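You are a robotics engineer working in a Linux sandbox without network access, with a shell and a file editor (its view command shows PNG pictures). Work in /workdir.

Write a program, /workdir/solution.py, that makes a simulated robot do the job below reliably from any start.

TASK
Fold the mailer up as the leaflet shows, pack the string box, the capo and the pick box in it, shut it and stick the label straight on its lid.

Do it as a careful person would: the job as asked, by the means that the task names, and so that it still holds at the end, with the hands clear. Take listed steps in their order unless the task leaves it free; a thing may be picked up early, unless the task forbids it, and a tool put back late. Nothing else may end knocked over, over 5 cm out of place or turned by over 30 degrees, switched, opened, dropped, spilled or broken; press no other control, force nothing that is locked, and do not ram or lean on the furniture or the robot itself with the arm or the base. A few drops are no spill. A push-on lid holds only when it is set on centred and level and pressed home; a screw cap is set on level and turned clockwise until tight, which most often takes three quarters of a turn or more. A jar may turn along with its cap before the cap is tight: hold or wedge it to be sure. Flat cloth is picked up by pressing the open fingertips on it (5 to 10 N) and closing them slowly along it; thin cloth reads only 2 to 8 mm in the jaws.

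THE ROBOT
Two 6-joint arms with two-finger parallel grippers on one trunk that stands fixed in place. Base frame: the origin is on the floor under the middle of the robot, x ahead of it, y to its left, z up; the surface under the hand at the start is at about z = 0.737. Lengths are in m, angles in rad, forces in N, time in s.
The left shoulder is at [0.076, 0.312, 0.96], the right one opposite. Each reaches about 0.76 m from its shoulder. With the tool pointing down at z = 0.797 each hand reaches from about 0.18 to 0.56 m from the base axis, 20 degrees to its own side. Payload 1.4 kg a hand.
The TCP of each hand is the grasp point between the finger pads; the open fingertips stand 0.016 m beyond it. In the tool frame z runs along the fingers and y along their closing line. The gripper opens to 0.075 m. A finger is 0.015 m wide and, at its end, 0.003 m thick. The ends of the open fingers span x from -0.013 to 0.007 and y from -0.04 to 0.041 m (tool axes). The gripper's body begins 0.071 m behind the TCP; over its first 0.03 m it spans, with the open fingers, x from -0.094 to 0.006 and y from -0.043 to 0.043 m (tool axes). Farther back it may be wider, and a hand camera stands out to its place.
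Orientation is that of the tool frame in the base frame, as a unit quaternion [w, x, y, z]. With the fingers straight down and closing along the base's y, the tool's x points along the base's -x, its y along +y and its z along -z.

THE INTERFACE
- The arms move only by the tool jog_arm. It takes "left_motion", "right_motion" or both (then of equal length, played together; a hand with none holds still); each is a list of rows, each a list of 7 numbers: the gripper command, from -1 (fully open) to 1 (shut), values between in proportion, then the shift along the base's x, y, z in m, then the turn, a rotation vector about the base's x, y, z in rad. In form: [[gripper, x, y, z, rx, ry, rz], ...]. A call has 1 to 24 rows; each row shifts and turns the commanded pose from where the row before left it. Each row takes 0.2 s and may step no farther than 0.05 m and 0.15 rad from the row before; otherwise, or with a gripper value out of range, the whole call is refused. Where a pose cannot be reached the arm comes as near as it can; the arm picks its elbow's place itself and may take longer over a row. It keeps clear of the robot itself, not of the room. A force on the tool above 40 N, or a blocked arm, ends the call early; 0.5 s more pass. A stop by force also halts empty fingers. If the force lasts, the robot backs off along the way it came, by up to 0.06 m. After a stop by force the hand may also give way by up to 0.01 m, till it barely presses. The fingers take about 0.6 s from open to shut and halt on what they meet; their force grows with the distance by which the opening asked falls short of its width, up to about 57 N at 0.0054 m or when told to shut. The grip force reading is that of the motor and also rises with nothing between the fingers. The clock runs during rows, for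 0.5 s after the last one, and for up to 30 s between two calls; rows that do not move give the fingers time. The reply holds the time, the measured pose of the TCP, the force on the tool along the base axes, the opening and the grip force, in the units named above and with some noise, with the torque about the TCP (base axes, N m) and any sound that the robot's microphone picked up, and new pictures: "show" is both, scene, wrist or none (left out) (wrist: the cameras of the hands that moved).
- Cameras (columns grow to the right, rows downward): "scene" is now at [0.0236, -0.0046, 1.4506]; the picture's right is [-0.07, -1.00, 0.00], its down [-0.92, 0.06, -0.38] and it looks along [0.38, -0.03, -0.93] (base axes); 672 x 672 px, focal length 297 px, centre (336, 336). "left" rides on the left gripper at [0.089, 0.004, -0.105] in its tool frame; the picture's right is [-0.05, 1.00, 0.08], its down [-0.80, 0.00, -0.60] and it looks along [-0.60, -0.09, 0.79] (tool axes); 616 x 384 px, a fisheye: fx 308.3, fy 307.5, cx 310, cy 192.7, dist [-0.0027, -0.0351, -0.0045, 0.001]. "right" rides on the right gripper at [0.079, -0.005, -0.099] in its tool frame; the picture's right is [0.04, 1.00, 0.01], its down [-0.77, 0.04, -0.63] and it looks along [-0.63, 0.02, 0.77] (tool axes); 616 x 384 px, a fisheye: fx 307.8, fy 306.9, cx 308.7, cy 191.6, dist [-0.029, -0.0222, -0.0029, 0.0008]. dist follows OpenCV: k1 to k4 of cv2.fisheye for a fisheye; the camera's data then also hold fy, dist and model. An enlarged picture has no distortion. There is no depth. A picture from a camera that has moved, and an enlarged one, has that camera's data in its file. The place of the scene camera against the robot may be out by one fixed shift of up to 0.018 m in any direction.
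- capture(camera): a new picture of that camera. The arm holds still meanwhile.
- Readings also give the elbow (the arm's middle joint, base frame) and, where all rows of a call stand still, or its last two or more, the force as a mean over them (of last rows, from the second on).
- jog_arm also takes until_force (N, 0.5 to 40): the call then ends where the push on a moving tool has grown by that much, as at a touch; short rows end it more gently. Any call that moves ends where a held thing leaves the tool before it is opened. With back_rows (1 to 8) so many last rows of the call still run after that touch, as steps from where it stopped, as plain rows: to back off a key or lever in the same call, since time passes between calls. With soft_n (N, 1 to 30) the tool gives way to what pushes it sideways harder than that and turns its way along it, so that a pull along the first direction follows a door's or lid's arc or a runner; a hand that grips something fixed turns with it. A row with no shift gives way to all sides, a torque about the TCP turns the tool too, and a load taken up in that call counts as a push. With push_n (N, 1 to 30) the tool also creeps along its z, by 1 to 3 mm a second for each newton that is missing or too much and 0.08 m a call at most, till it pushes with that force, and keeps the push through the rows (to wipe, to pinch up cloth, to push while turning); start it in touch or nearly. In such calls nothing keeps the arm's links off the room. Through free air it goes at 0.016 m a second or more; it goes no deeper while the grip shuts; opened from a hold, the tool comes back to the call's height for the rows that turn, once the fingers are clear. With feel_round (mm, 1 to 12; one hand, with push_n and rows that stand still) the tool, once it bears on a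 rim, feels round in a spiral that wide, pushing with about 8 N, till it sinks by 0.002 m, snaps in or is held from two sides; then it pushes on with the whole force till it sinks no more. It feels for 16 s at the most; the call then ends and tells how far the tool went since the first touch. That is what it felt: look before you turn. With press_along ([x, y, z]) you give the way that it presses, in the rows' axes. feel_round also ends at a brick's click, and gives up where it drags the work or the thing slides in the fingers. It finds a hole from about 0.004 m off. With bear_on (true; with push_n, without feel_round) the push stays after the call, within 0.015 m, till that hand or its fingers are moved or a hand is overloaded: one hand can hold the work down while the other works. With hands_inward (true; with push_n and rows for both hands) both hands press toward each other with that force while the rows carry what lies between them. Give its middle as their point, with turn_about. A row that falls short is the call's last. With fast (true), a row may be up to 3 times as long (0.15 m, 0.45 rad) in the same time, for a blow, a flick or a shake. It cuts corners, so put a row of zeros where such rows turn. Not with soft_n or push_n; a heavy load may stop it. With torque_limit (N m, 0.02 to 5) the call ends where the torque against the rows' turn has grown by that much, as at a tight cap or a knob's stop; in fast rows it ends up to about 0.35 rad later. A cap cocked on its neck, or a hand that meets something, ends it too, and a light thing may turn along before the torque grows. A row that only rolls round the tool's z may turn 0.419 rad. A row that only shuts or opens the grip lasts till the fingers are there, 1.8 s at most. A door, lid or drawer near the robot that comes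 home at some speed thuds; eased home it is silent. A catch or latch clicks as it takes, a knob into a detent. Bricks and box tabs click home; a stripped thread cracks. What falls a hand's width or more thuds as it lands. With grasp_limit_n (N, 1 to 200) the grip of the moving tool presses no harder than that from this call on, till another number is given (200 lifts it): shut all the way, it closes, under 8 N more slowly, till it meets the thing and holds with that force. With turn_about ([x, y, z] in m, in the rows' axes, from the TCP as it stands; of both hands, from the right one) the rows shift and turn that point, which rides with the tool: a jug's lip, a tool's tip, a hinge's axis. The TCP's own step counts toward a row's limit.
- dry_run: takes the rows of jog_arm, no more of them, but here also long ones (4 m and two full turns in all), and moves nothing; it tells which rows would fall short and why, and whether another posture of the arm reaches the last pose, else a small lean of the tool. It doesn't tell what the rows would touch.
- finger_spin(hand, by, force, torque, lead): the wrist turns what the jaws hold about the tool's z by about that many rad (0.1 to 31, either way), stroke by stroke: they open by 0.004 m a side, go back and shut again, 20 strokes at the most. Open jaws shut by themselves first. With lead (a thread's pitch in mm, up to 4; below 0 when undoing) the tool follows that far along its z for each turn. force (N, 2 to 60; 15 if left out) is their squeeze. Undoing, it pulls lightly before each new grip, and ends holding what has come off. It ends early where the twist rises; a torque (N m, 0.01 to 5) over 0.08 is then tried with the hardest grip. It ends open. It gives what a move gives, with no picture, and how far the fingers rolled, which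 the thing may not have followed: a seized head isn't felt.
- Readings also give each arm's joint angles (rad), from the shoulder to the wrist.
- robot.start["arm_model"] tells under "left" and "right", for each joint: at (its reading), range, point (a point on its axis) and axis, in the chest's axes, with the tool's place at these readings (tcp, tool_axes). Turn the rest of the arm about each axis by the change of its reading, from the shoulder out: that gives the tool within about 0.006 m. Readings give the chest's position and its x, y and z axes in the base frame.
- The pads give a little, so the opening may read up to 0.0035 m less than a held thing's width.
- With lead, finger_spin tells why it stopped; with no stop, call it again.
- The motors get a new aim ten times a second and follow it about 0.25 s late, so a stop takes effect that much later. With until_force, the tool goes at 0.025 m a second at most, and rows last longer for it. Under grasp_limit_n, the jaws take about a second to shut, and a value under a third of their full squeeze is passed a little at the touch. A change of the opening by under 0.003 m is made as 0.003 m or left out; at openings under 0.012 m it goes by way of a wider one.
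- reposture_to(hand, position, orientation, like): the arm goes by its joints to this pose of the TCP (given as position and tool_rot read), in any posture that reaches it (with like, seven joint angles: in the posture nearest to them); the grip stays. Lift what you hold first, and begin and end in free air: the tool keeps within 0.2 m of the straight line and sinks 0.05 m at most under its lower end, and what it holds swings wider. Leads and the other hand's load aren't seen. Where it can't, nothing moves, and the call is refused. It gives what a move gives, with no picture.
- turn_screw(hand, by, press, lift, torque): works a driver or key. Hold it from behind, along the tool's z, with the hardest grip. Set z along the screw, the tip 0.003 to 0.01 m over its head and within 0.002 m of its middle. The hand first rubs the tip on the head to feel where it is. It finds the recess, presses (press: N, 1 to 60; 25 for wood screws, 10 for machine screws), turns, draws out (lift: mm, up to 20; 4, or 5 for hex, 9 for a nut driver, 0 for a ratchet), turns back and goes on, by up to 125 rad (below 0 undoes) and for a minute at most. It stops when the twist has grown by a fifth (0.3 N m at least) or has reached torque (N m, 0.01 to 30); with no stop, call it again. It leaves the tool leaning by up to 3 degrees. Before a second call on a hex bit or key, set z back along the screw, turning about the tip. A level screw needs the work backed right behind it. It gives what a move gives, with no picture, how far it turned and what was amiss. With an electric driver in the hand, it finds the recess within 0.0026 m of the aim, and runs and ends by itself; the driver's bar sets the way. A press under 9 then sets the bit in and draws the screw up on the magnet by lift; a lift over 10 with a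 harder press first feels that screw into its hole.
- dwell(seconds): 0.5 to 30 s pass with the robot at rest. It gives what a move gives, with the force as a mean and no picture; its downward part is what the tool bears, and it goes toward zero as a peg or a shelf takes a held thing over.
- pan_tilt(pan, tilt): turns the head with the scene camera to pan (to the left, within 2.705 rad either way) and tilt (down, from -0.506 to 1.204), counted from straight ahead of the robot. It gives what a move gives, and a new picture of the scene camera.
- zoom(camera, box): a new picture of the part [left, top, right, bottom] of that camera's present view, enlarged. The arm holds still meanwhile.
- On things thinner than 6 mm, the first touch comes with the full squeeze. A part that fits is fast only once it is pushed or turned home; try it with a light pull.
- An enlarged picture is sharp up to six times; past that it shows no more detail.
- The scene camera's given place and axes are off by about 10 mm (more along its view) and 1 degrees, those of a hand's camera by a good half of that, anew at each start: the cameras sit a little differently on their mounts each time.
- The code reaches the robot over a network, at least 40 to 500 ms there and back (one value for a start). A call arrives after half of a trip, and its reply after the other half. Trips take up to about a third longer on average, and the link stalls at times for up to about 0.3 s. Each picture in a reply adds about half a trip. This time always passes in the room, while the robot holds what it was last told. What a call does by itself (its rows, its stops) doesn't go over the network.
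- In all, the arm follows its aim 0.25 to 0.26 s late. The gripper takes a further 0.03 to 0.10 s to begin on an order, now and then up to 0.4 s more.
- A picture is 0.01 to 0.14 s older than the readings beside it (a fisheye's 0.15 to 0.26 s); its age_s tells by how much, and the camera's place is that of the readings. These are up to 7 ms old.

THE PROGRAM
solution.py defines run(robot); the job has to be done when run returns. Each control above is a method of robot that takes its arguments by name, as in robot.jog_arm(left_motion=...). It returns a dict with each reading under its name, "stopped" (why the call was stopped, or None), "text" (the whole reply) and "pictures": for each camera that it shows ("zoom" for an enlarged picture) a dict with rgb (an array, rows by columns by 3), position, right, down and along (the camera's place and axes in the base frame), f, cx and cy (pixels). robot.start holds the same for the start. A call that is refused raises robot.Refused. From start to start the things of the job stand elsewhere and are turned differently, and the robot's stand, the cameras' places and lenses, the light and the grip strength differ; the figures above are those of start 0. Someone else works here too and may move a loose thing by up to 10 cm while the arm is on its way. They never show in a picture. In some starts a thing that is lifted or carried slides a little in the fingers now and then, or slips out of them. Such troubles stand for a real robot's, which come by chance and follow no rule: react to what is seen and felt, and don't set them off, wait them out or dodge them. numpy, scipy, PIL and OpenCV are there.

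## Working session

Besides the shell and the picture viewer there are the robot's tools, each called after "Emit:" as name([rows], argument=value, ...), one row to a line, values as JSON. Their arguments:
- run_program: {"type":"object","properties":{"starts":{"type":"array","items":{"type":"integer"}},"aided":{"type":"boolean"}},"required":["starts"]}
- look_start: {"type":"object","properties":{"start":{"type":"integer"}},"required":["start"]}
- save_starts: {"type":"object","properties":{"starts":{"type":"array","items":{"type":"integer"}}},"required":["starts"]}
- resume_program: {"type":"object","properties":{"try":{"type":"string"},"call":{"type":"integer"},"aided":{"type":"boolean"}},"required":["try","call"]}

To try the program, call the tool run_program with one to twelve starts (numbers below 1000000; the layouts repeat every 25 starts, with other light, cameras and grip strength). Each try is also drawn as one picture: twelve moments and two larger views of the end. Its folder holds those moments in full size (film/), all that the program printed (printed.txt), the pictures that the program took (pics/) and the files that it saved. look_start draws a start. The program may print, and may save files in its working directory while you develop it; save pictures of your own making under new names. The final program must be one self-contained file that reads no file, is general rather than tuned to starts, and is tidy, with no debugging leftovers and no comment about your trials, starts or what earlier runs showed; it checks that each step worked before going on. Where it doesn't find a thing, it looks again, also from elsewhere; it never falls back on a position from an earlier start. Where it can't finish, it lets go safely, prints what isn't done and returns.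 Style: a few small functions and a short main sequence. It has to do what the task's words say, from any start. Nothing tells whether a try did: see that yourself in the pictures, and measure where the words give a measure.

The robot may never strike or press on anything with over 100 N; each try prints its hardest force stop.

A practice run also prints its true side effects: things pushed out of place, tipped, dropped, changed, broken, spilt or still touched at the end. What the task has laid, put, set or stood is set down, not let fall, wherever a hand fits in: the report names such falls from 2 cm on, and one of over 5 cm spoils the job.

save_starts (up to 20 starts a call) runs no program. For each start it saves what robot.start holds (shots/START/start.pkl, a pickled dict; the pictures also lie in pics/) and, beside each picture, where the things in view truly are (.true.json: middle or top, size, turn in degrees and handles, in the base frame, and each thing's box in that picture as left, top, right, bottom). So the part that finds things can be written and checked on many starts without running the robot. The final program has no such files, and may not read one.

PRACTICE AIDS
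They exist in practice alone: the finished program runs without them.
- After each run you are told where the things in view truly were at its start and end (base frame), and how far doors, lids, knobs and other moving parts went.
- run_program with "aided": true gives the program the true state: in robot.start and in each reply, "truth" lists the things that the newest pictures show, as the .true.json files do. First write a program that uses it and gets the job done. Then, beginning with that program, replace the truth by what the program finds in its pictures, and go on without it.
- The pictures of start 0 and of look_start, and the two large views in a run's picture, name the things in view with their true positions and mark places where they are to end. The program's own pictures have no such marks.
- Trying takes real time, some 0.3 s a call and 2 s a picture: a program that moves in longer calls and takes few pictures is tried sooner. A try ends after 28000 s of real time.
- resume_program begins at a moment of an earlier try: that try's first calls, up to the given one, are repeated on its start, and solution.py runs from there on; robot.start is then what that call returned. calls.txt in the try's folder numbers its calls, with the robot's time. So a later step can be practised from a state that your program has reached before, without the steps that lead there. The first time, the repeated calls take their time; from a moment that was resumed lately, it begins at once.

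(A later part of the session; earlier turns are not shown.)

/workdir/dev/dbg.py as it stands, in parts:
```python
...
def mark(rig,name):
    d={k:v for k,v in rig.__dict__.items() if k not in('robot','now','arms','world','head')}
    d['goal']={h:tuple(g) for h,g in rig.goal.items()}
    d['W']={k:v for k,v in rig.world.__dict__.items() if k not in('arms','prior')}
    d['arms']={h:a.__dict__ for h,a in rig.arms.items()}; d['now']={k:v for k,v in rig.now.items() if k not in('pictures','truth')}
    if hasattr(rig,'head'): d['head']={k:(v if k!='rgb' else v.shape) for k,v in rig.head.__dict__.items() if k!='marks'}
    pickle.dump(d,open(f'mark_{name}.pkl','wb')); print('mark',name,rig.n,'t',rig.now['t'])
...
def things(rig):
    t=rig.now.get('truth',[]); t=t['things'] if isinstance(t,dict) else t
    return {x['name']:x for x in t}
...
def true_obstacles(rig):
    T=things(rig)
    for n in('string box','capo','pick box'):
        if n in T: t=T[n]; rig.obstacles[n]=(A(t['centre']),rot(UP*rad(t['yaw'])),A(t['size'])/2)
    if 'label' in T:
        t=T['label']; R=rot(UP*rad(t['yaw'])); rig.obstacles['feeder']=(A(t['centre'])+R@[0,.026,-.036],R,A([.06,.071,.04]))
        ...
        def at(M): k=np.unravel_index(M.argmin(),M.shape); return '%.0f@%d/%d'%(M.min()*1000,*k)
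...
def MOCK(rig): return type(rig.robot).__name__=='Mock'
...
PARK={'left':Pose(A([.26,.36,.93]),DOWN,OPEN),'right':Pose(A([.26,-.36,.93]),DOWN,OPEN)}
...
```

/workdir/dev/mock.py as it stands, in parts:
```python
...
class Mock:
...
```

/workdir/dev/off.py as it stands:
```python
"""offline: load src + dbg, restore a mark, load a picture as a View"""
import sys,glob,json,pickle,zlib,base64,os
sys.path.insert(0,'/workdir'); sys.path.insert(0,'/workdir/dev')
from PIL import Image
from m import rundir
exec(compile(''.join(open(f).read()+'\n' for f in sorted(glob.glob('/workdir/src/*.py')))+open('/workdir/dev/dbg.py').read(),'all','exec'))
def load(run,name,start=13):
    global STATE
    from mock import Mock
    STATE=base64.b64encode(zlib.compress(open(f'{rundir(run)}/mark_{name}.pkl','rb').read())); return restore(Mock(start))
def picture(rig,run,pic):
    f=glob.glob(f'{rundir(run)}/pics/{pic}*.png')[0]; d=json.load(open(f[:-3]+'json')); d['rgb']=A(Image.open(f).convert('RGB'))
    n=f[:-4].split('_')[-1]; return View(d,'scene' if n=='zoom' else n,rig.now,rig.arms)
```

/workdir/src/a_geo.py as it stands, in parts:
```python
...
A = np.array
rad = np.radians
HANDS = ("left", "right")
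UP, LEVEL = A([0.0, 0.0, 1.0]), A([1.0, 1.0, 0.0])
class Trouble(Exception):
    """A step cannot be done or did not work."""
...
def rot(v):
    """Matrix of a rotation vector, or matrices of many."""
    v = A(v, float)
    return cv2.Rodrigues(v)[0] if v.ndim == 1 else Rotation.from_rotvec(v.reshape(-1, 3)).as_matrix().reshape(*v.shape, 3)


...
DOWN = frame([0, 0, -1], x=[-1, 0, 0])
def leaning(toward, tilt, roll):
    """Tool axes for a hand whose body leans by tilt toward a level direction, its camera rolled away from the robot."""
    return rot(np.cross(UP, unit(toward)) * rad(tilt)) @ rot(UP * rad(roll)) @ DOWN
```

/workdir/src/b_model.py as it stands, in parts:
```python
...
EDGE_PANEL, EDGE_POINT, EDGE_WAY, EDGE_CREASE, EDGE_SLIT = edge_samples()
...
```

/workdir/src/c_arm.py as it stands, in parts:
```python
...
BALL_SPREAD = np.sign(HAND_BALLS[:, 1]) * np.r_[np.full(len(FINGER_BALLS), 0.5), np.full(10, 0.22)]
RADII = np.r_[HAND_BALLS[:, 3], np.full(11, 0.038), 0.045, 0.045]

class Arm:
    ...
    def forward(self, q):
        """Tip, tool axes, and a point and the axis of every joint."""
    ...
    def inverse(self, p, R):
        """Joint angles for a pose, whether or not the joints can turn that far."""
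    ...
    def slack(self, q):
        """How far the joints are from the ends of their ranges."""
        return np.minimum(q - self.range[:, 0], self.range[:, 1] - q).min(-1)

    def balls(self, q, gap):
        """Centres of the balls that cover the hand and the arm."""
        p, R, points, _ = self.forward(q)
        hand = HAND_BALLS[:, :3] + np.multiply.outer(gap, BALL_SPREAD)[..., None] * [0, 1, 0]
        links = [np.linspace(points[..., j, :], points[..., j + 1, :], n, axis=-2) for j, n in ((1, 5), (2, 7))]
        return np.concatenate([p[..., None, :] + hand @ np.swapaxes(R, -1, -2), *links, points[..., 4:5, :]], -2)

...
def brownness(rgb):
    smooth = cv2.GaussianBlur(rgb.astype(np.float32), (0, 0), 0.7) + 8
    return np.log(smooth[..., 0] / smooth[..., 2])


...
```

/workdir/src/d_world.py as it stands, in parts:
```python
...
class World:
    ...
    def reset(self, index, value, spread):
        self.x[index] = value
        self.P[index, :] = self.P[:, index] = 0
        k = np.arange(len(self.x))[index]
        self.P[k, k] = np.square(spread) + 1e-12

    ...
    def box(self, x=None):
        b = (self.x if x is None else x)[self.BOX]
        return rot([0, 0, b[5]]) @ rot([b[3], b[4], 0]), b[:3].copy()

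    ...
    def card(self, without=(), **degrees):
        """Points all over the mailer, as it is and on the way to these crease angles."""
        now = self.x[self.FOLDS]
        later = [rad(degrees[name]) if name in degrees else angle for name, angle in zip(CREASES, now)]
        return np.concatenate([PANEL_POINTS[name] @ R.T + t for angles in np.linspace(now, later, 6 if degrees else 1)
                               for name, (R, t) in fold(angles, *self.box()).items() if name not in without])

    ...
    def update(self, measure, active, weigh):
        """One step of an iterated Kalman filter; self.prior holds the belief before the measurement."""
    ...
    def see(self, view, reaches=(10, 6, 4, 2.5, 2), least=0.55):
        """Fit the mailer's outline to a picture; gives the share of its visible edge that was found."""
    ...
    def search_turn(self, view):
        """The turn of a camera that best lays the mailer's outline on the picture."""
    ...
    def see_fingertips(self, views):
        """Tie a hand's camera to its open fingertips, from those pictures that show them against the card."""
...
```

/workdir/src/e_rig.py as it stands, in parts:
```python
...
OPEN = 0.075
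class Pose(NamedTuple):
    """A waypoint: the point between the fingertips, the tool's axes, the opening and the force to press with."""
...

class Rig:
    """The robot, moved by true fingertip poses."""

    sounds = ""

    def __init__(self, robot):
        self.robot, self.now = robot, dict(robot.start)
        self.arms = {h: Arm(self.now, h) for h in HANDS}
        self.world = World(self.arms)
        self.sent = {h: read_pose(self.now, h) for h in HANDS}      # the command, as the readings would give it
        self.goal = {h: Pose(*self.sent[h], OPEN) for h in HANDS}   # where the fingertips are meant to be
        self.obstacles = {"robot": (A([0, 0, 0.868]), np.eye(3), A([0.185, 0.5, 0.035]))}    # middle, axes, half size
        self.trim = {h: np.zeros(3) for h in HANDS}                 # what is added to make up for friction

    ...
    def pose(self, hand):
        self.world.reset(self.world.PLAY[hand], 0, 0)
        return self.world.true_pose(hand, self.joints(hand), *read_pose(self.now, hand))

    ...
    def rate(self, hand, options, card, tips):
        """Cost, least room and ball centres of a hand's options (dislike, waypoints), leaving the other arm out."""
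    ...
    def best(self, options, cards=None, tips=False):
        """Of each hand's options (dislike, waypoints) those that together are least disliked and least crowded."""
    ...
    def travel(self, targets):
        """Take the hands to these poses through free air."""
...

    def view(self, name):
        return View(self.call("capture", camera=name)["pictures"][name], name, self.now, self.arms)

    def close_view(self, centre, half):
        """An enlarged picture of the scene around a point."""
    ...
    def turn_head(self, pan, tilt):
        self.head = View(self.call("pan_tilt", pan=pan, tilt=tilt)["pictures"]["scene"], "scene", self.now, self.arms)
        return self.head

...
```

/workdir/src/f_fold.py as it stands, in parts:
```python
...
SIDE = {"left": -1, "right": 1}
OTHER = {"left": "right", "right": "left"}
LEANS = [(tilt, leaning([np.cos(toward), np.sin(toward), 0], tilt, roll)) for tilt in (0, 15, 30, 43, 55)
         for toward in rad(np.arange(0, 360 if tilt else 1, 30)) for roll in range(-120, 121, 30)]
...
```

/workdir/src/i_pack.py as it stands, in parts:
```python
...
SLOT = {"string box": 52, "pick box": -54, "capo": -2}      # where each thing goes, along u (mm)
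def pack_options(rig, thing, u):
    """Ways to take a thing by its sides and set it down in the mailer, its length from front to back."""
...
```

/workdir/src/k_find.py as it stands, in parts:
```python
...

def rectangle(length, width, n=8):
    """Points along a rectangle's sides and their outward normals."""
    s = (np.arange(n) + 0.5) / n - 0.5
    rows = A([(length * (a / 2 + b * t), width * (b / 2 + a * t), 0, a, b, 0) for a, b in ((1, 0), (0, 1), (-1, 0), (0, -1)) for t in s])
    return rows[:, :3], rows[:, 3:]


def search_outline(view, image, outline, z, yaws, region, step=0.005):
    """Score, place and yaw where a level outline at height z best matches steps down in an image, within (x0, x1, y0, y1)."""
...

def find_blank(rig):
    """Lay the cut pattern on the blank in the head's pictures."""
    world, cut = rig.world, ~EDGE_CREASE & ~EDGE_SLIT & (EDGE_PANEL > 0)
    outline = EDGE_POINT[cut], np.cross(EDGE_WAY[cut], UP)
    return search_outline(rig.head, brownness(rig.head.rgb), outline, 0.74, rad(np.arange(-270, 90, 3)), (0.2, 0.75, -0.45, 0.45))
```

```bash
cd /workdir && python3 - <<'E'
s=open('src/k_find.py').read()
i=s.index('def find_blank')
s=s[:i]+'''def find_blank(rig):
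    """Lay the cut pattern on the blank in the head's pictures."""
    world, cut = rig.world, ~EDGE_CREASE & ~EDGE_SLIT & (EDGE_PANEL > 0)
    outline = EDGE_POINT[cut], np.cross(EDGE_WAY[cut], UP)
    for y, half in ((0, 0.55), (0.25, 0.4), (-0.25, 0.4)):
        view = rig.close_view(A([0.5, y, TABLE]), half)
        _, middle, yaw = search_outline(view, brownness(view.rgb), outline, TABLE, rad(np.arange(-270, 90, 3)), (0.2, 0.75, -0.45, 0.45))
        world.reset(world.BOX, [*middle, 0, 0, yaw], [0.03, 0.03, 0.012, 0, 0, 0.06])
        if world.see(rig.close_view(rig.at(0, 60), 0.29), (16, 10, 6, 4, 2.5, 2)) > 0.55:
            return
    raise Trouble("the flat mailer is not to be seen")


def calibrate(rig, hand):
    """Show the blank to a hand's camera from many sides, to learn where that hand truly is."""
    world, arm, poses = rig.world, rig.arms[hand], []
    for (u, v), (tilt, R) in product(((-50, 0), (50, 0), (0, 60), (0, 130)), LEANS):
        sight = R @ [-0.089, 0, 0.121]
        if tilt < 50 and sight[2] < -0.09:
            poses.append(Pose(rig.at(u, v) + sight * 0.09 / sight[2], R, OPEN))
    cost, room, _ = rig.rate(hand, [(0, [pose]) for pose in poses], world.card(), True)
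    poses = [pose for pose, c, r in zip(poses, cost, room) if c < 0.5 and r > 0.05]
    joints = A([arm.inverse(pose.p, pose.R) for pose in poses]) * [1.5, 1, 1, 1, 1.5, 0.7]
    visited, views = [np.linalg.norm(joints - joints.mean(0), axis=1).argmin()], []
    while len(views) < 8 and len(visited) < 14:
        rig.travel({hand: poses[visited[-1]], OTHER[hand]: PARK[OTHER[hand]]})
        view = rig.view(hand)
        view.shift = world.search_turn(view)
        share = world.see(view, (16, 10, 6, 4, 2.5, 2))
        print(hand[0], "%.2f" % share, end=" ")
        if share > 0.55:
            views.append(view)
        apart = np.linalg.norm(joints[:, None] - joints[visited], axis=2)
        visited.append((apart.min(1) - 0.25 * apart[:, -1]).argmax())
    if len(views) < 6 or not world.see_fingertips(views):
        raise Trouble(f"the {hand} hand's camera does not make out the blank")
'''
s=s.replace('''def rectangle(''','''TABLE = 0.74        # the table's height, to within 0.015 m


def rectangle(''')
open('src/k_find.py','w').write(s)
s=open('src/e_rig.py').read()
s=s.replace('''class Rig:
''','''PARK = {"left": Pose(A([0.25, 0.47, 0.95]), DOWN, OPEN), "right": Pose(A([0.25, -0.47, 0.95]), DOWN, OPEN)}


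class Rig:
''')
open('src/e_rig.py','w').write(s)
s=open('dev/dbg.py').read()
s='\n'.join(l for l in s.split('\n') if not l.startswith('PARK='))
open('dev/dbg.py','w').write(s)
E
cat > /tmp/t4.py <<'E'
exec(open('/workdir/dev/off.py').read())
from mock import Mock
rig=load('092','closed'); w=rig.world; v=rig.head
# which table points are hidden from the head by a parked left arm
arm=rig.arms['left']
for p,yaw in(([.25,.47,.95],0),([.26,.36,.93],0),([.17,.52,.95],45),([.12,.54,.97],70),([.15,.52,1.0],60),([.2,.5,.97],90),([.10,.53,1.0],80)):
    q=arm.inverse(A(p),rot(UP*rad(yaw))@DOWN); c=arm.balls(q,.075); o=v.told[0]; s=(.76-o[2])/(c[:,2]-o[2]); sh=o+(c-o)*s[:,None]; r=RADII*s
    k=(sh[:,0]+r).argsort()[-3:]; m=sh[:,1]-r<.75
    print(p,yaw,np.degrees(q).round(),'slack %.2f'%arm.slack(q),'max x of shadow within y<.75: %.2f'%((sh[:,0]+r)[m].max() if m.any() else 0),'max y %.2f'%(c[:,1]+RADII).max(),rig.rate('left',[(0,[Pose(A(p),rot(UP*rad(yaw))@DOWN,OPEN)])],w.card(),True)[:2])
from mock import Mock
for n in range(25):
    T=things(Rig(Mock(n)))
    for k in('empty can','chess clock','sandwich press switch'):
        if k in T: print(n,k,T[k]['centre'],T[k].get('size'))
E
python3 /tmp/t4.py
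```

```text
[0.25, 0.47, 0.95] 0 [-36.   3. 104.  72.  90. -36.] slack 0.27 max x of shadow within y<.75: 0.57 max y 0.54 (array([0.0469]), array([0.0187]))
[0.26, 0.36, 0.93] 0 [-14.  -4. 117.  68.  90. -14.] slack 0.35 max x of shadow within y<.75: 0.76 max y 0.43 (array([0.0469]), array([0.0187]))
[0.17, 0.52, 0.95] 45 [-61.   3. 105.  72.  90. -16.] slack 0.27 max x of shadow within y<.75: 0.33 max y 0.63 (array([0.0469]), array([0.0187]))
[0.12, 0.54, 0.97] 70 [-75.   4.  99.  77.  90.  -5.] slack 0.19 max x of shadow within y<.75: 0.21 max y 0.66 (array([0.1872]), array([0.0187]))
[0.15, 0.52, 1.0] 60 [-67.   2.  94.  84.  90.  -7.] slack 0.07 max x of shadow within y<.75: 0.22 max y 0.64 (array([4.2799]), array([0.0187]))
[0.2, 0.5, 0.97] 90 [-60.   2. 102.  77.  90.  30.] slack 0.19 max x of shadow within y<.75: 0.35 max y 0.62 (array([0.1694]), array([0.0187]))
[0.1, 0.53, 1.0] 80 [-80.   1.  95.  84.  90.  -0.] slack 0.08 max x of shadow within y<.75: 0.20 max y 0.66 (array([4.2552]), array([0.0187]))
5 chess clock [0.131, 0.642, 0.743] [0.166, 0.068, 0.054]
6 chess clock [0.373, 0.671, 0.756] [0.173, 0.071, 0.056]
9 empty can [0.176, -0.604, 0.957] [0.067, 0.065, 0.124]
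9 chess clock [0.298, 0.823, 0.749] [0.177, 0.073, 0.057]
12 sandwich press switch [0.621, -0.66, 0.92] None
15 empty can [0.246, -0.718, 0.961] [0.061, 0.06, 0.108]
16 empty can [0.221, -0.644, 0.967] [0.064, 0.062, 0.115]
18 chess clock [0.416, 0.775, 0.754] [0.183, 0.075, 0.059]
18 sandwich press switch [0.456, -0.766, 0.927] None
19 empty can [0.21, -0.562, 0.971] [0.069, 0.068, 0.122]
21 chess clock [0.237, 0.761, 0.749] [0.166, 0.068, 0.054]
21 sandwich press switch [0.537, -0.707, 0.925] None
```

```bash
cd /workdir && python3 - <<'E'
s=open('src/e_rig.py').read()
s=s.replace('''PARK = {"left": Pose(A([0.25, 0.47, 0.95]), DOWN, OPEN), "right": Pose(A([0.25, -0.47, 0.95]), DOWN, OPEN)}


''','')
s=s.replace('''    def view(self, name):''','''    def parked(self, hand, share=1.0):
        """A pose out of the head's sight of the table, as far to the side as there is room."""
        turn = rot(-UP * SIDE[hand] * self.swing[hand] * share)
        return Pose(self.arms[hand].points[0] * LEVEL + turn @ [0.235, 0, 0.95], turn @ DOWN, OPEN)

    def park(self, share=1.0):
        self.travel({h: self.parked(h, share) for h in HANDS})

    def view(self, name):''')
s=s.replace('''        self.trim = {h: np.zeros(3) for h in HANDS} ''','''        self.swing = {"left": 1.1, "right": 0.1}                    # how far out the arms turn to rest
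        self.trim = {h: np.zeros(3) for h in HANDS} ''')
open('src/e_rig.py','w').write(s)
s=open('src/k_find.py').read()
s=s.replace('PARK[OTHER[hand]]','rig.parked(OTHER[hand])')
a=s.index('    for y, half in ((0, 0.55)'); b=s.index('    raise Trouble("the flat')
s=s[:a]+'''    for share in (1, 1, 0.5):
        view = rig.turn_head(0, 1.15)
        _, middle, yaw = search_outline(view, brownness(view.rgb), outline, TABLE, rad(np.arange(-270, 90, 3)), (0.2, 0.75, -0.45, 0.45))
        world.reset(world.BOX, [*middle, 0, 0, yaw], [0.03, 0.03, 0.012, 0, 0, 0.06])
        rig.swing["right"] = np.arcsin(np.clip((0.06 - middle[1]) / 0.235, 0, 0.9))
        rig.park(share)
        if world.see(rig.close_view(rig.at(0, 60), 0.29), (16, 10, 6, 4, 2.5, 2)) > 0.55:
            return
'''+s[b:]
open('src/k_find.py','w').write(s)
E
cat > dev/x33.py <<'E'
def sig(rig):
    w=rig.world; out=[]
    for h in HANDS:
        s=SIDE[h]; S=[]
        for p,R in((rig.at(0,0)+[0,-s*.15,0],leaning([0,-s,0],30,0)),(rig.at(0,0)+[.1,-s*.1,.1],leaning([0,-s,0],70,0)),(rig.at(0,0),DOWN)):
            q=rig.arms[h].inverse(p,R)
            def f(x): Rb,t=w.box(x); return (rig.arms[h].forward(q+x[w.OFFSET[h]])[0]-t)@Rb
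            J=A([(f(w.x+1e-5*e)-f(w.x))/1e-5 for e in np.eye(len(w.x))]).T; S.append(np.sqrt(np.trace(J@w.P@J.T))*1000)
        out.append(A(S))
    return out
def run(robot):
    rig=Rig(robot); w=rig.world
    if MOCK(rig): w.see=lambda *a,**k:.9; w.see_fingertips=lambda v:True; w.search_turn=lambda v:None
    find_blank(rig); T=things(rig)
    D={}
    def shots(tag):
        for k,(y,half) in enumerate(((.0,.6),(.4,.36),(-.3,.33))):
            v=rig.close_view(A([.5,y,TABLE]),half); T.update(things(rig)); D[tag,k]=dict(rig.now)
    shots('before'); rig.now['truth']=list(T.values()); true_obstacles(rig)
    for h in HANDS: calibrate(rig,h)
    rig.park(); v=rig.close_view(rig.at(0,60),.29); print('%.2f'%w.see(v),*sig(rig),'err',(rig.at(0,0,1.4)-T['mailer']['centre'])*1000,'t',rig.now['t'])
    for n,half in(('capo',.19),('label',.11)):
        rig.close_view(A(T[n]['centre']),half); T.update(things(rig)); D[n]=dict(rig.now)
    mark(rig,'cal'); true_obstacles(rig)
    for n in SLOT:
        try:
            thing=rig.obstacles.pop(n); ops=[(d,way[:2]) for d,way in pack_options(rig,thing,0)]
            way=rig.best({'left':ops})['left']; rig.obstacles[n]=thing; rig.travel({'left':way[0]}); rig.view('left'); D['hand',n]=dict(rig.now)
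        except Trouble as e: print(n,e)
    pickle.dump((D,T),open('data.pkl','wb'))
E
S=22 ./mo x33; S=4 ./mo x33
```

```text
ERROR ValueError('operands could not be broadcast together with shapes (0,) (6,) ') [('run', 1450), ('calibrate', 1228)]
ERROR ValueError('operands could not be broadcast together with shapes (0,) (6,) ') [('run', 1450), ('calibrate', 1228)]
```

```bash
cd /workdir && python3 - <<'E'
s=open('src/c_arm.py').read()
s=s.replace("np.full(11, 0.038), 0.045, 0.045]","np.full(9, 0.038), 0.045, 0.045]")
s=s.replace("n, axis=-2) for j, n in ((1, 5), (2, 7))]","n, axis=-2)[..., 1:, :] for j, n in ((1, 5), (2, 7))]")
open('src/c_arm.py','w').write(s)
E
S=22 ./mo x33; S=4 ./mo x33
```

```text
ERROR AttributeError("Can't get local object 'run.<locals>.<lambda>'") [('run', 1454), ('mark', 1262)]
ERROR AttributeError("Can't get local object 'run.<locals>.<lambda>'") [('run', 1454), ('mark', 1262)]
```

```bash
cd /workdir && sed -i 's/    if MOCK(rig): w.see=.*/    if MOCK(rig): World.see=lambda *a,**k:.9; World.see_fingertips=lambda s,v:True; World.search_turn=lambda s,v:None/' dev/x33.py && for s in 22 4 1 19; do S=$s ./mo x33; done
```

```text
  plan cost 3.1 room 11 0.0s l d1.0 [-243  295   69] tilt 25@-77 cam@-77
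  plan cost 6.3 room 11 0.0s l d3.9 [-419  320   63] tilt 36@-89 cam@-74
  plan cost 2.8 room 16 0.0s l d2.3 [-320  329   72] tilt 17@-39 cam@167
mock calls 49 t 75.0
  plan cost 0.0 room 24 0.0s l d0.0 [-329  139   77] tilt 0@-180 cam@145
  plan cost 0.4 room 34 0.0s l d0.4 [-277  280   74] tilt 15@-136 cam@-136
  plan cost 1.4 room 14 0.0s l d0.4 [-271  203   74] tilt 15@-31 cam@149
mock calls 52 t 88.7
  plan cost 0.0 room 26 0.0s l d0.0 [202 346  70] tilt 0@-180 cam@62
  plan cost 1.0 room 41 0.0s l d1.0 [341 271  65] tilt 25@139 cam@139
  plan cost 0.0 room 24 0.0s l d0.0 [283 309  70] tilt 0@-180 cam@65
mock calls 53 t 88.6
  plan cost 0.0 room 22 0.0s l d0.0 [-379   29   82] tilt 0@-180 cam@-10
  plan cost 0.9 room 14 0.0s l d0.0 [-382  184   81] tilt 0@-180 cam@-164
  plan cost 0.3 room 17 0.0s l d0.0 [-370  111   81] tilt 0@-180 cam@174
mock calls 50 t 78.1
```

Emit:
run_program(starts=[22,4,1,19,21,5,17,11,16,24], aided=true)

```text
start 22: the program ran to its end; ended at 92 s after 50 calls; force stops 0; side effects: none; picture: runs/096_start22/film.png
truly, at the start (base frame, m): mailer middle [0.359, 0.205, 0.744], turned -62.0 degrees; string box middle [0.552, 0.567, 0.757], turned -140.0 degrees; mailer inside top [0.362, 0.207, 0.745], turned -62.0 degrees; capo middle [0.532, 0.651, 0.759], turned -78.0 degrees; pick box middle [0.506, 0.735, 0.757], turned 38.0 degrees; label middle [0.558, -0.072, 0.817], turned -78.0 degrees; mailer right front ear middle [0.339, 0.056, 0.744], turned to -0.0 degrees (shut 90.0, open 0.0); mailer front wall middle [0.281, 0.163, 0.744], turned to 0.0 degrees (shut 90.0, open 0.0); mailer right outer wall middle [0.418, 0.094, 0.744], turned to 0.0 degrees (shut 90.0, open 0.0); mailer right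 wall top middle [0.433, 0.067, 0.744], turned to 0.0 degrees (shut 90.0, open 0.0); mailer right inner wall middle [0.447, 0.04, 0.744], turned to 0.0 degrees (shut 90.0, open 0.0); mailer right back ear middle [0.494, 0.139, 0.744], turned to 0.0 degrees (shut 90.0, open 0.0); mailer left front ear middle [0.224, 0.271, 0.744], turned to -0.0 degrees (shut 90.0, open 0.0); mailer back wall middle [0.438, 0.247, 0.744], turned to -0.0 degrees (shut 90.0, open 0.0); mailer left inner wall middle [0.271, 0.37, 0.744], turned to 0.0 degrees (shut 90.0, open 0.0); mailer left outer wall middle [0.299, 0.316, 0.744], turned to 0.0 degrees (shut 90.0, open 0.0)
truly, at the end (base frame, m): mailer middle [0.359, 0.205, 0.744], turned -62.0 degrees; string box middle [0.552, 0.567, 0.757], turned -140.0 degrees; mailer inside top [0.362, 0.207, 0.745], turned -62.0 degrees; capo middle [0.532, 0.651, 0.759], turned -78.0 degrees; pick box middle [0.506, 0.735, 0.757], turned 38.0 degrees; label middle [0.558, -0.072, 0.817], turned -78.0 degrees; spares tray middle [0.539, 0.656, 0.748], turned 15.0 degrees; empty can middle [0.285, -0.524, 0.961], turned -165.0 degrees; empty can middle [0.202, -0.546, 0.961], turned -165.0 degrees; blue patch plug middle [0.769, 0.621, 0.753], turned -163.0 degrees; mailer left lid wing middle [0.465, 0.384, 0.744], turned to 0.0 degrees (shut 90.0, open 0.0); blue patch lead middle [0.74, 0.759, 0.75]; blue patch plug middle [0.789, 0.649, 0.753], turned -166.0 degrees; yellow patch lead middle [0.79, 0.73, 0.751]; mailer left back ear middle [0.379, 0.354, 0.744], turned to 0.0 degrees (shut 90.0, open 0.0); yellow patch plug middle [0.825, 0.608, 0.753], turned -113.0 degrees
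truly, parts that move: mailer right front ear turns from 90 (shut) to 0 (open) degrees: -0 at the start, -0 to -0 on the way, -0 at the end; mailer front wall turns from 90 (shut) to 0 (open) degrees: 0 at the start, 0 to 0 on the way, 0 at the end; mailer right outer wall turns from 90 (shut) to 0 (open) degrees: 0 at the start, 0 to 0 on the way, 0 at the end; mailer right wall top turns from 90 (shut) to 0 (open) degrees: 0 at the start, 0 to 0 on the way, 0 at the end; mailer right inner wall turns from 90 (shut) to 0 (open) degrees: 0 at the start, 0 to 0 on the way, 0 at the end; mailer right back ear turns from 90 (shut) to 0 (open) degrees: 0 at the start, 0 to 0 on the way, 0 at the end; mailer left front ear turns from 90 (shut) to 0 (open) degrees: -0 at the start, -0 to -0 on the way, -0 at the end; mailer back wall turns from 90 (shut) to 0 (open) degrees: -0 at the start, -0 to -0 on the way, -0 at the end
l 0.88 l 0.90 l 0.82 l 0.77 l 0.91 l 0.97 l 0.87 l 0.96 r 0.85 r 0.88 r 0.90 r 0.93 r 0.88 r 0.94 r 0.83 r 0.93 0.92 [1.  1.2 0.9] [1.2 1.5 1.5] err [ 7.9 -1.1 -1.6] t 81.2
mark cal 44 t 81.2
  plan cost 3.1 room 11 0.0s l d1.0 [-231  307   68] tilt 25@-77 cam@-77
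  plan cost 6.3 room 11 0.0s l d3.9 [-407  333   62] tilt 36@-89 cam@-75
  plan cost 2.8 room 16 0.0s l d2.3 [-307  342   71] tilt 17@-40 cam@166

start 4: the program ran to its end; ended at 117 s after 52 calls; force stops 0; side effects: none; picture: runs/096_start4/film.png
truly, at the start (base frame, m): mailer middle [0.393, -0.197, 0.746], turned -73.0 degrees; string box middle [0.425, 0.146, 0.759], turned -107.0 degrees; mailer inside top [0.397, -0.196, 0.748], turned -73.0 degrees; capo middle [0.508, 0.126, 0.76], turned -103.0 degrees; pick box middle [0.589, 0.133, 0.76], turned -28.0 degrees; label middle [0.329, -0.477, 0.82], turned -108.0 degrees; mailer right front ear middle [0.345, -0.339, 0.746], turned to -0.0 degrees (shut 90.0, open 0.0); mailer right outer wall middle [0.43, -0.317, 0.746], turned to 0.0 degrees (shut 90.0, open 0.0); mailer front wall middle [0.308, -0.223, 0.746], turned to 0.0 degrees (shut 90.0, open 0.0); mailer right wall top middle [0.439, -0.347, 0.746], turned to 0.0 degrees (shut 90.0, open 0.0); mailer right inner wall middle [0.447, -0.376, 0.746], turned to 0.0 degrees (shut 90.0, open 0.0); mailer right back ear middle [0.512, -0.288, 0.746], turned to 0.0 degrees (shut 90.0, open 0.0); clock reset key middle [0.234, 0.614, 0.788], slid to -0.0 (shut 0.0, open 0.003); label feeder middle [0.365, -0.489, 0.782], turned -108.0 degrees; black player clock key middle [0.287, 0.629, 0.79], slid to -0.0 (shut 0.0, open 0.003); white player clock key middle [0.182, 0.6, 0.79], slid to -0.0 (shut 0.0, open 0.003)
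truly, at the end (base frame, m): mailer middle [0.393, -0.197, 0.746], turned -73.0 degrees; string box middle [0.425, 0.146, 0.759], turned -107.0 degrees; mailer inside top [0.397, -0.196, 0.748], turned -73.0 degrees; capo middle [0.508, 0.126, 0.76], turned -103.0 degrees; pick box middle [0.589, 0.133, 0.76], turned -28.0 degrees; label middle [0.329, -0.477, 0.82], turned -108.0 degrees; spares tray middle [0.508, 0.126, 0.75], turned -103.0 degrees; mailer left lid wing middle [0.532, -0.042, 0.746], turned to 0.0 degrees (shut 90.0, open 0.0); mailer left back ear middle [0.441, -0.054, 0.746], turned to 0.0 degrees (shut 90.0, open 0.0); mailer left inner wall middle [0.338, -0.018, 0.746], turned to 0.0 degrees (shut 90.0, open 0.0); mailer left wall top middle [0.347, -0.047, 0.746], turned to 0.0 degrees (shut 90.0, open 0.0); mailer left outer wall middle [0.356, -0.076, 0.746], turned to 0.0 degrees (shut 90.0, open 0.0); label feeder middle [0.365, -0.489, 0.782], turned -108.0 degrees; mailer lid middle [0.562, -0.145, 0.746], turned to -0.0 degrees (shut 90.0, open 0.0); mailer tuck flap middle [0.642, -0.121, 0.746], turned to -0.0 degrees (shut 90.0, open 0.0); mailer back wall middle [0.478, -0.171, 0.746], turned to -0.0 degrees (shut 90.0, open 0.0)
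truly, parts that move: mailer right front ear turns from 90 (shut) to 0 (open) degrees: -0 at the start, -0 to -0 on the way, -0 at the end; mailer right outer wall turns from 90 (shut) to 0 (open) degrees: 0 at the start, 0 to 0 on the way, 0 at the end; mailer front wall turns from 90 (shut) to 0 (open) degrees: 0 at the start, 0 to 0 on the way, 0 at the end; mailer right wall top turns from 90 (shut) to 0 (open) degrees: 0 at the start, 0 to 0 on the way, 0 at the end; mailer right inner wall turns from 90 (shut) to 0 (open) degrees: 0 at the start, 0 to 0 on the way, 0 at the end; mailer right back ear turns from 90 (shut) to 0 (open) degrees: 0 at the start, 0 to 0 on the way, 0 at the end; clock reset key slides from 0 (shut) to 3 (open) mm: -0 at the start, -0 to -0 on the way, -0 at the end; black player clock key slides from 0 (shut) to 3 (open) mm: -0 at the start, -0 to -0 on the way, -0 at the end
l 0.96 l 0.94 l 0.98 l 0.87 l 0.91 l 0.92 l 0.98 l 0.96 r 0.96 r 0.98 r 0.99 r 1.00 r 0.98 r 0.98 r 0.98 r 0.95 0.96 [1.  1.3 1.4] [1.1 1.4 0.9] err [ 1.9 -2.5  1.2] t 98.7
mark cal 45 t 98.7
  plan cost 0.0 room 24 0.0s l d0.0 [-322  128   71] tilt 0@-180 cam@146
  plan cost 0.4 room 34 0.0s l d0.4 [-274  270   69] tilt 15@-135 cam@-135
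  plan cost 1.8 room 14 0.0s l d0.4 [-266  194   69] tilt 15@-30 cam@150

start 1: the program ran to its end; ended at 105 s after 53 calls; force stops 0; side effects: none; picture: runs/096_start1/film.png
truly, at the start (base frame, m): mailer middle [0.498, 0.035, 0.74], turned 36.0 degrees; string box middle [0.445, 0.419, 0.753], turned -82.0 degrees; mailer inside top [0.496, 0.038, 0.741], turned 36.0 degrees; capo middle [0.532, 0.436, 0.754], turned -79.0 degrees; pick box middle [0.627, 0.438, 0.753], turned -5.0 degrees; label middle [0.649, -0.198, 0.813], turned -86.0 degrees; mailer left inner wall middle [0.346, -0.075, 0.74], turned to -0.0 degrees (shut 90.0, open 0.0); mailer left wall top middle [0.371, -0.057, 0.74], turned to 0.0 degrees (shut 90.0, open 0.0); mailer left back ear middle [0.348, 0.034, 0.74], turned to 0.0 degrees (shut 90.0, open 0.0); mailer left outer wall middle [0.396, -0.039, 0.74], turned to -0.0 degrees (shut 90.0, open 0.0); mailer left lid wing middle [0.307, 0.116, 0.74], turned to 0.0 degrees (shut 90.0, open 0.0); mailer tuck flap middle [0.346, 0.246, 0.74], turned to 0.0 degrees (shut 90.0, open 0.0); mailer left front ear middle [0.45, -0.108, 0.74], turned to -0.0 degrees (shut 90.0, open 0.0); mailer lid middle [0.395, 0.178, 0.74], turned to -0.0 degrees (shut 90.0, open 0.0); mailer back wall middle [0.446, 0.107, 0.74], turned to -0.0 degrees (shut 90.0, open 0.0); mailer right lid wing middle [0.481, 0.242, 0.74], turned to 0.0 degrees (shut 90.0, open 0.0)
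truly, at the end (base frame, m): mailer middle [0.498, 0.035, 0.74], turned 36.0 degrees; string box middle [0.445, 0.419, 0.753], turned -82.0 degrees; mailer inside top [0.496, 0.038, 0.741], turned 36.0 degrees; capo middle [0.532, 0.436, 0.754], turned -79.0 degrees; pick box middle [0.627, 0.438, 0.753], turned -5.0 degrees; label middle [0.649, -0.198, 0.813], turned -86.0 degrees; spares tray middle [0.532, 0.436, 0.744], turned -79.0 degrees; mailer right lid wing middle [0.481, 0.242, 0.74], turned to 0.0 degrees (shut 90.0, open 0.0); mailer right back ear middle [0.546, 0.177, 0.74], turned to 0.0 degrees (shut 90.0, open 0.0); mailer tuck flap middle [0.346, 0.246, 0.74], turned to 0.0 degrees (shut 90.0, open 0.0); mailer lid middle [0.395, 0.178, 0.74], turned to -0.0 degrees (shut 90.0, open 0.0); empty can middle [0.35, -0.655, 0.956], turned -169.0 degrees; mailer right inner wall middle [0.65, 0.144, 0.74], turned to 0.0 degrees (shut 90.0, open 0.0); mailer right wall top middle [0.625, 0.127, 0.74], turned to 0.0 degrees (shut 90.0, open 0.0); empty can middle [0.266, -0.671, 0.956], turned -169.0 degrees; mailer right outer wall middle [0.6, 0.109, 0.74], turned to 0.0 degrees (shut 90.0, open 0.0)
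truly, parts that move: mailer left inner wall turns from 90 (shut) to 0 (open) degrees: -0 at the start, -0 to -0 on the way, -0 at the end; mailer left wall top turns from 90 (shut) to 0 (open) degrees: 0 at the start, 0 to 0 on the way, 0 at the end; mailer left back ear turns from 90 (shut) to 0 (open) degrees: 0 at the start, 0 to 0 on the way, 0 at the end; mailer left outer wall turns from 90 (shut) to 0 (open) degrees: -0 at the start, -0 to -0 on the way, -0 at the end; mailer left lid wing turns from 90 (shut) to 0 (open) degrees: 0 at the start, 0 to 0 on the way, 0 at the end; mailer tuck flap turns from 90 (shut) to 0 (open) degrees: 0 at the start, 0 to 0 on the way, 0 at the end; mailer left front ear turns from 90 (shut) to 0 (open) degrees: -0 at the start, -0 to -0 on the way, -0 at the end; mailer lid turns from 90 (shut) to 0 (open) degrees: -0 at the start, -0 to -0 on the way, -0 at the end
l 0.90 l 0.96 l 0.81 l 0.96 l 0.73 l 0.83 l 0.89 l 0.78 r 0.89 r 0.85 r 0.75 r 0.90 r 0.89 r 0.82 r 0.90 r 0.87 0.87 [1.  1.3 1.2] [1.1 1.5 1.3] err [-2.3 -0.1  0.7] t 91.4
mark cal 47 t 91.4
  plan cost 0.0 room 26 0.0s l d0.0 [183 342  71] tilt 0@-180 cam@62
  plan cost 1.0 room 41 0.0s l d1.0 [323 267  66] tilt 25@139 cam@139
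  plan cost 0.0 room 24 0.0s l d0.0 [263 305  71] tilt 0@-180 cam@65

start 19: the program ran to its end; ended at 99 s after 50 calls; force stops 0; side effects: none; picture: runs/096_start19/film.png
truly, at the start (base frame, m): mailer middle [0.423, 0.12, 0.751], turned -76.0 degrees; string box middle [0.355, 0.494, 0.765], turned -85.0 degrees; mailer inside top [0.427, 0.121, 0.753], turned -76.0 degrees; capo middle [0.437, 0.506, 0.765], turned -81.0 degrees; pick box middle [0.504, 0.537, 0.764], turned -59.0 degrees; label middle [0.516, -0.172, 0.825], turned -78.0 degrees; empty can middle [0.21, -0.562, 0.971], turned -171.0 degrees; spares tray middle [0.437, 0.506, 0.755], turned -81.0 degrees; mailer left inner wall middle [0.378, 0.302, 0.751], turned to 0.0 degrees (shut 90.0, open 0.0); mailer left wall top middle [0.386, 0.272, 0.751], turned to 0.0 degrees (shut 90.0, open 0.0); mailer left outer wall middle [0.393, 0.242, 0.751], turned to 0.0 degrees (shut 90.0, open 0.0); mailer left front ear middle [0.309, 0.218, 0.751], turned to -0.0 degrees (shut 90.0, open 0.0); mailer left back ear middle [0.479, 0.259, 0.751], turned to 0.0 degrees (shut 90.0, open 0.0); label feeder middle [0.553, -0.164, 0.787], turned -78.0 degrees; mailer left lid wing middle [0.57, 0.266, 0.751], turned to 0.0 degrees (shut 90.0, open 0.0); mailer right inner wall middle [0.467, -0.062, 0.751], turned to 0.0 degrees (shut 90.0, open 0.0)
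truly, at the end (base frame, m): mailer middle [0.423, 0.12, 0.751], turned -76.0 degrees; string box middle [0.355, 0.494, 0.765], turned -85.0 degrees; mailer inside top [0.427, 0.121, 0.753], turned -76.0 degrees; capo middle [0.437, 0.506, 0.765], turned -81.0 degrees; pick box middle [0.504, 0.537, 0.764], turned -59.0 degrees; label middle [0.516, -0.172, 0.825], turned -78.0 degrees; spares tray middle [0.437, 0.506, 0.755], turned -81.0 degrees; mailer left inner wall middle [0.378, 0.302, 0.751], turned to 0.0 degrees (shut 90.0, open 0.0); mailer left wall top middle [0.386, 0.272, 0.751], turned to 0.0 degrees (shut 90.0, open 0.0); mailer left back ear middle [0.479, 0.259, 0.751], turned to 0.0 degrees (shut 90.0, open 0.0); empty can middle [0.21, -0.562, 0.971], turned -171.0 degrees; mailer left outer wall middle [0.393, 0.242, 0.751], turned to 0.0 degrees (shut 90.0, open 0.0); mailer left lid wing middle [0.57, 0.266, 0.751], turned to 0.0 degrees (shut 90.0, open 0.0); empty can middle [0.127, -0.576, 0.971], turned -171.0 degrees; mailer left front ear middle [0.309, 0.218, 0.751], turned to -0.0 degrees (shut 90.0, open 0.0); label feeder middle [0.553, -0.164, 0.787], turned -78.0 degrees
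truly, parts that move: mailer left inner wall turns from 90 (shut) to 0 (open) degrees: 0 at the start, 0 to 0 on the way, 0 at the end; mailer left wall top turns from 90 (shut) to 0 (open) degrees: 0 at the start, 0 to 0 on the way, 0 at the end; mailer left outer wall turns from 90 (shut) to 0 (open) degrees: 0 at the start, 0 to 0 on the way, 0 at the end; mailer left front ear turns from 90 (shut) to 0 (open) degrees: -0 at the start, -0 to -0 on the way, -0 at the end; mailer left back ear turns from 90 (shut) to 0 (open) degrees: 0 at the start, 0 to 0 on the way, 0 at the end; mailer left lid wing turns from 90 (shut) to 0 (open) degrees: 0 at the start, 0 to 0 on the way, 0 at the end; mailer right inner wall turns from 90 (shut) to 0 (open) degrees: 0 at the start, 0 to 0 on the way, 0 at the end; mailer right front ear turns from 90 (shut) to 0 (open) degrees: -0 at the start, -0 to -0 on the way, -0 at the end
l 0.96 l 0.97 l 0.88 l 0.93 l 0.94 l 0.82 l 0.99 l 0.97 r 0.92 r 0.96 r 0.98 r 0.98 r 0.97 r 0.99 r 0.98 r 0.87 0.95 [1.  1.3 0.9] [1.  1.1 1.2] err [-1.4  3.7  0.5] t 86.9
mark cal 44 t 86.9
  plan cost 0.0 room 22 0.0s l d0.0 [-375   28   71] tilt 0@-180 cam@-9
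  plan cost 0.9 room 14 0.0s l d0.0 [-379  183   71] tilt 0@-180 cam@-163
  plan cost 0.3 room 17 0.0s l d0.0 [-366  111   71] tilt 0@-180 cam@175

start 21: the program ran to its end; ended at 90 s after 50 calls; force stops 0; side effects: none; picture: runs/096_start21/film.png
truly, at the start (base frame, m): mailer middle [0.44, 0.008, 0.739], turned -47.0 degrees; string box middle [0.489, 0.391, 0.753], turned -101.0 degrees; mailer inside top [0.443, 0.011, 0.74], turned -47.0 degrees; capo middle [0.568, 0.38, 0.753], turned -98.0 degrees; pick box middle [0.64, 0.364, 0.753], turned -59.0 degrees; label middle [0.48, -0.263, 0.812], turned -100.0 degrees; black player clock key middle [0.288, 0.745, 0.782], slid to -0.0 (shut 0.0, open 0.003); clock reset key middle [0.237, 0.761, 0.779], slid to -0.0 (shut 0.0, open 0.003); white player clock key middle [0.186, 0.777, 0.782], slid to -0.0 (shut 0.0, open 0.003); chess clock middle [0.237, 0.761, 0.749], turned 163.0 degrees; label feeder middle [0.518, -0.27, 0.775], turned -100.0 degrees; mailer right front ear middle [0.459, -0.141, 0.739], turned to -0.0 degrees (shut 90.0, open 0.0); sandwich press switch middle [0.537, -0.707, 0.925], turned to -7.0 degrees (shut -7.0, open 7.0); spares tray middle [0.568, 0.38, 0.743], turned -98.0 degrees; mailer front wall middle [0.375, -0.052, 0.739], turned to 0.0 degrees (shut 90.0, open 0.0); mailer right inner wall middle [0.567, -0.129, 0.739], turned to 0.0 degrees (shut 90.0, open 0.0)
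truly, at the end (base frame, m): mailer middle [0.44, 0.008, 0.739], turned -47.0 degrees; string box middle [0.489, 0.391, 0.753], turned -101.0 degrees; mailer inside top [0.443, 0.011, 0.74], turned -47.0 degrees; capo middle [0.568, 0.38, 0.753], turned -98.0 degrees; pick box middle [0.64, 0.364, 0.753], turned -59.0 degrees; label middle [0.48, -0.263, 0.812], turned -100.0 degrees; spares tray middle [0.568, 0.38, 0.743], turned -98.0 degrees; mailer left lid wing middle [0.498, 0.208, 0.739], turned to 0.0 degrees (shut 90.0, open 0.0); mailer tuck flap middle [0.631, 0.185, 0.739], turned to -0.0 degrees (shut 90.0, open 0.0); mailer lid middle [0.57, 0.128, 0.739], turned to 0.0 degrees (shut 90.0, open 0.0); mailer left back ear middle [0.421, 0.157, 0.739], turned to 0.0 degrees (shut 90.0, open 0.0); mailer back wall middle [0.505, 0.069, 0.739], turned to -0.0 degrees (shut 90.0, open 0.0); mailer right lid wing middle [0.644, 0.05, 0.739], turned to 0.0 degrees (shut 90.0, open 0.0); label feeder middle [0.518, -0.27, 0.775], turned -100.0 degrees; mailer left wall top middle [0.333, 0.123, 0.739], turned to 0.0 degrees (shut 90.0, open 0.0); mailer left outer wall middle [0.354, 0.101, 0.739], turned to 0.0 degrees (shut 90.0, open 0.0)
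truly, parts that move: black player clock key slides from 0 (shut) to 3 (open) mm: -0 at the start, -0 to -0 on the way, -0 at the end; clock reset key slides from 0 (shut) to 3 (open) mm: -0 at the start, -0 to -0 on the way, -0 at the end; white player clock key slides from 0 (shut) to 3 (open) mm: -0 at the start, -0 to -0 on the way, -0 at the end; mailer right front ear turns from 90 (shut) to 0 (open) degrees: -0 at the start, -0 to -0 on the way, -0 at the end; sandwich press switch turns from -7 (shut) to 7 (open) degrees: -7 at the start, -7 to -7 on the way, -7 at the end; mailer front wall turns from 90 (shut) to 0 (open) degrees: 0 at the start, 0 to 0 on the way, 0 at the end; mailer right inner wall turns from 90 (shut) to 0 (open) degrees: 0 at the start, 0 to 0 on the way, 0 at the end; mailer right wall top turns from 90 (shut) to 0 (open) degrees: 0 at the start, 0 to 0 on the way, 0 at the end
l 0.95 l 0.95 l 0.95 l 0.90 l 0.97 l 0.96 l 0.91 l 0.95 r 0.97 r 0.93 r 0.93 r 0.88 r 0.93 r 0.97 r 0.90 r 0.91 0.92 [1.  1.2 1. ] [1.  1.1 1.1] err [ 2.6 11.5  1. ] t 78.6
mark cal 44 t 78.6
  plan cost 0.3 room 17 0.0s l d0.0 [-233  293   71] tilt 0@-180 cam@-55
  plan cost 4.6 room 15 0.0s l d4.0 [-114  357   65] tilt 25@-103 cam@-103
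  plan cost 5.8 room 6 0.0s l d0.4 [-161  329   68] tilt 15@-52 cam@-52

start 5: the program ran to its end; ended at 93 s after 52 calls; force stops 0; side effects: none; picture: runs/096_start5/film.png
truly, at the start (base frame, m): mailer middle [0.456, 0.017, 0.733], turned 159.0 degrees; string box middle [0.433, 0.306, 0.747], turned -88.0 degrees; mailer inside top [0.455, 0.013, 0.734], turned 159.0 degrees; capo middle [0.512, 0.313, 0.748], turned -85.0 degrees; pick box middle [0.586, 0.32, 0.747], turned -82.0 degrees; label middle [0.576, -0.315, 0.806], turned -87.0 degrees; black player clock key middle [0.184, 0.649, 0.776], slid to -0.0 (shut 0.0, open 0.003); clock reset key middle [0.131, 0.642, 0.773], slid to -0.0 (shut 0.0, open 0.003); mailer right lid wing middle [0.293, -0.112, 0.733], turned to 0.0 degrees (shut 90.0, open 0.0); mailer right back ear middle [0.311, -0.022, 0.733], turned to 0.0 degrees (shut 90.0, open 0.0); chess clock middle [0.131, 0.642, 0.743], turned -172.0 degrees; mailer lid middle [0.394, -0.148, 0.733], turned to -0.0 degrees (shut 90.0, open 0.0); mailer back wall middle [0.425, -0.067, 0.733], turned to -0.0 degrees (shut 90.0, open 0.0); white player clock key middle [0.078, 0.634, 0.776], slid to -0.0 (shut 0.0, open 0.003); mailer tuck flap middle [0.364, -0.226, 0.733], turned to -0.0 degrees (shut 90.0, open 0.0); mailer right outer wall middle [0.339, 0.062, 0.733], turned to -0.0 degrees (shut 90.0, open 0.0)
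truly, at the end (base frame, m): mailer middle [0.456, 0.017, 0.733], turned 159.0 degrees; string box middle [0.433, 0.306, 0.747], turned -88.0 degrees; mailer inside top [0.455, 0.013, 0.734], turned 159.0 degrees; capo middle [0.512, 0.313, 0.748], turned -85.0 degrees; pick box middle [0.586, 0.32, 0.747], turned -82.0 degrees; label middle [0.576, -0.315, 0.806], turned -87.0 degrees; spares tray middle [0.512, 0.313, 0.737], turned -85.0 degrees; mailer right front ear middle [0.373, 0.142, 0.733], turned to -0.0 degrees (shut 90.0, open 0.0); mailer front wall middle [0.488, 0.1, 0.733], turned to 0.0 degrees (shut 90.0, open 0.0); mailer tuck flap middle [0.364, -0.226, 0.733], turned to -0.0 degrees (shut 90.0, open 0.0); mailer left front ear middle [0.602, 0.055, 0.733], turned to -0.0 degrees (shut 90.0, open 0.0); mailer right outer wall middle [0.339, 0.062, 0.733], turned to -0.0 degrees (shut 90.0, open 0.0); mailer lid middle [0.394, -0.148, 0.733], turned to -0.0 degrees (shut 90.0, open 0.0); mailer right wall top middle [0.31, 0.073, 0.733], turned to 0.0 degrees (shut 90.0, open 0.0); mailer right lid wing middle [0.293, -0.112, 0.733], turned to 0.0 degrees (shut 90.0, open 0.0); mailer right inner wall middle [0.281, 0.083, 0.733], turned to 0.0 degrees (shut 90.0, open 0.0)
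truly, parts that move: black player clock key slides from 0 (shut) to 3 (open) mm: -0 at the start, -0 to -0 on the way, -0 at the end; clock reset key slides from 0 (shut) to 3 (open) mm: -0 at the start, -0 to -0 on the way, -0 at the end; mailer right lid wing turns from 90 (shut) to 0 (open) degrees: 0 at the start, 0 to 0 on the way, 0 at the end; mailer right back ear turns from 90 (shut) to 0 (open) degrees: 0 at the start, 0 to 0 on the way, 0 at the end; mailer lid turns from 90 (shut) to 0 (open) degrees: -0 at the start, -0 to -0 on the way, -0 at the end; mailer back wall turns from 90 (shut) to 0 (open) degrees: -0 at the start, -0 to -0 on the way, -0 at the end; white player clock key slides from 0 (shut) to 3 (open) mm: -0 at the start, -0 to -0 on the way, -0 at the end; mailer tuck flap turns from 90 (shut) to 0 (open) degrees: -0 at the start, -0 to -0 on the way, -0 at the end
l 0.87 l 0.93 l 0.86 l 0.81 l 0.96 l 0.83 l 0.72 l 0.88 r 0.98 r 0.92 r 0.87 r 0.83 r 0.85 r 0.87 r 0.87 r 0.81 0.91 [1.2 1.6 1.3] [1.  1.3 1.3] err [ 6.8 -9.7 -0.4] t 79.7
mark cal 46 t 79.7
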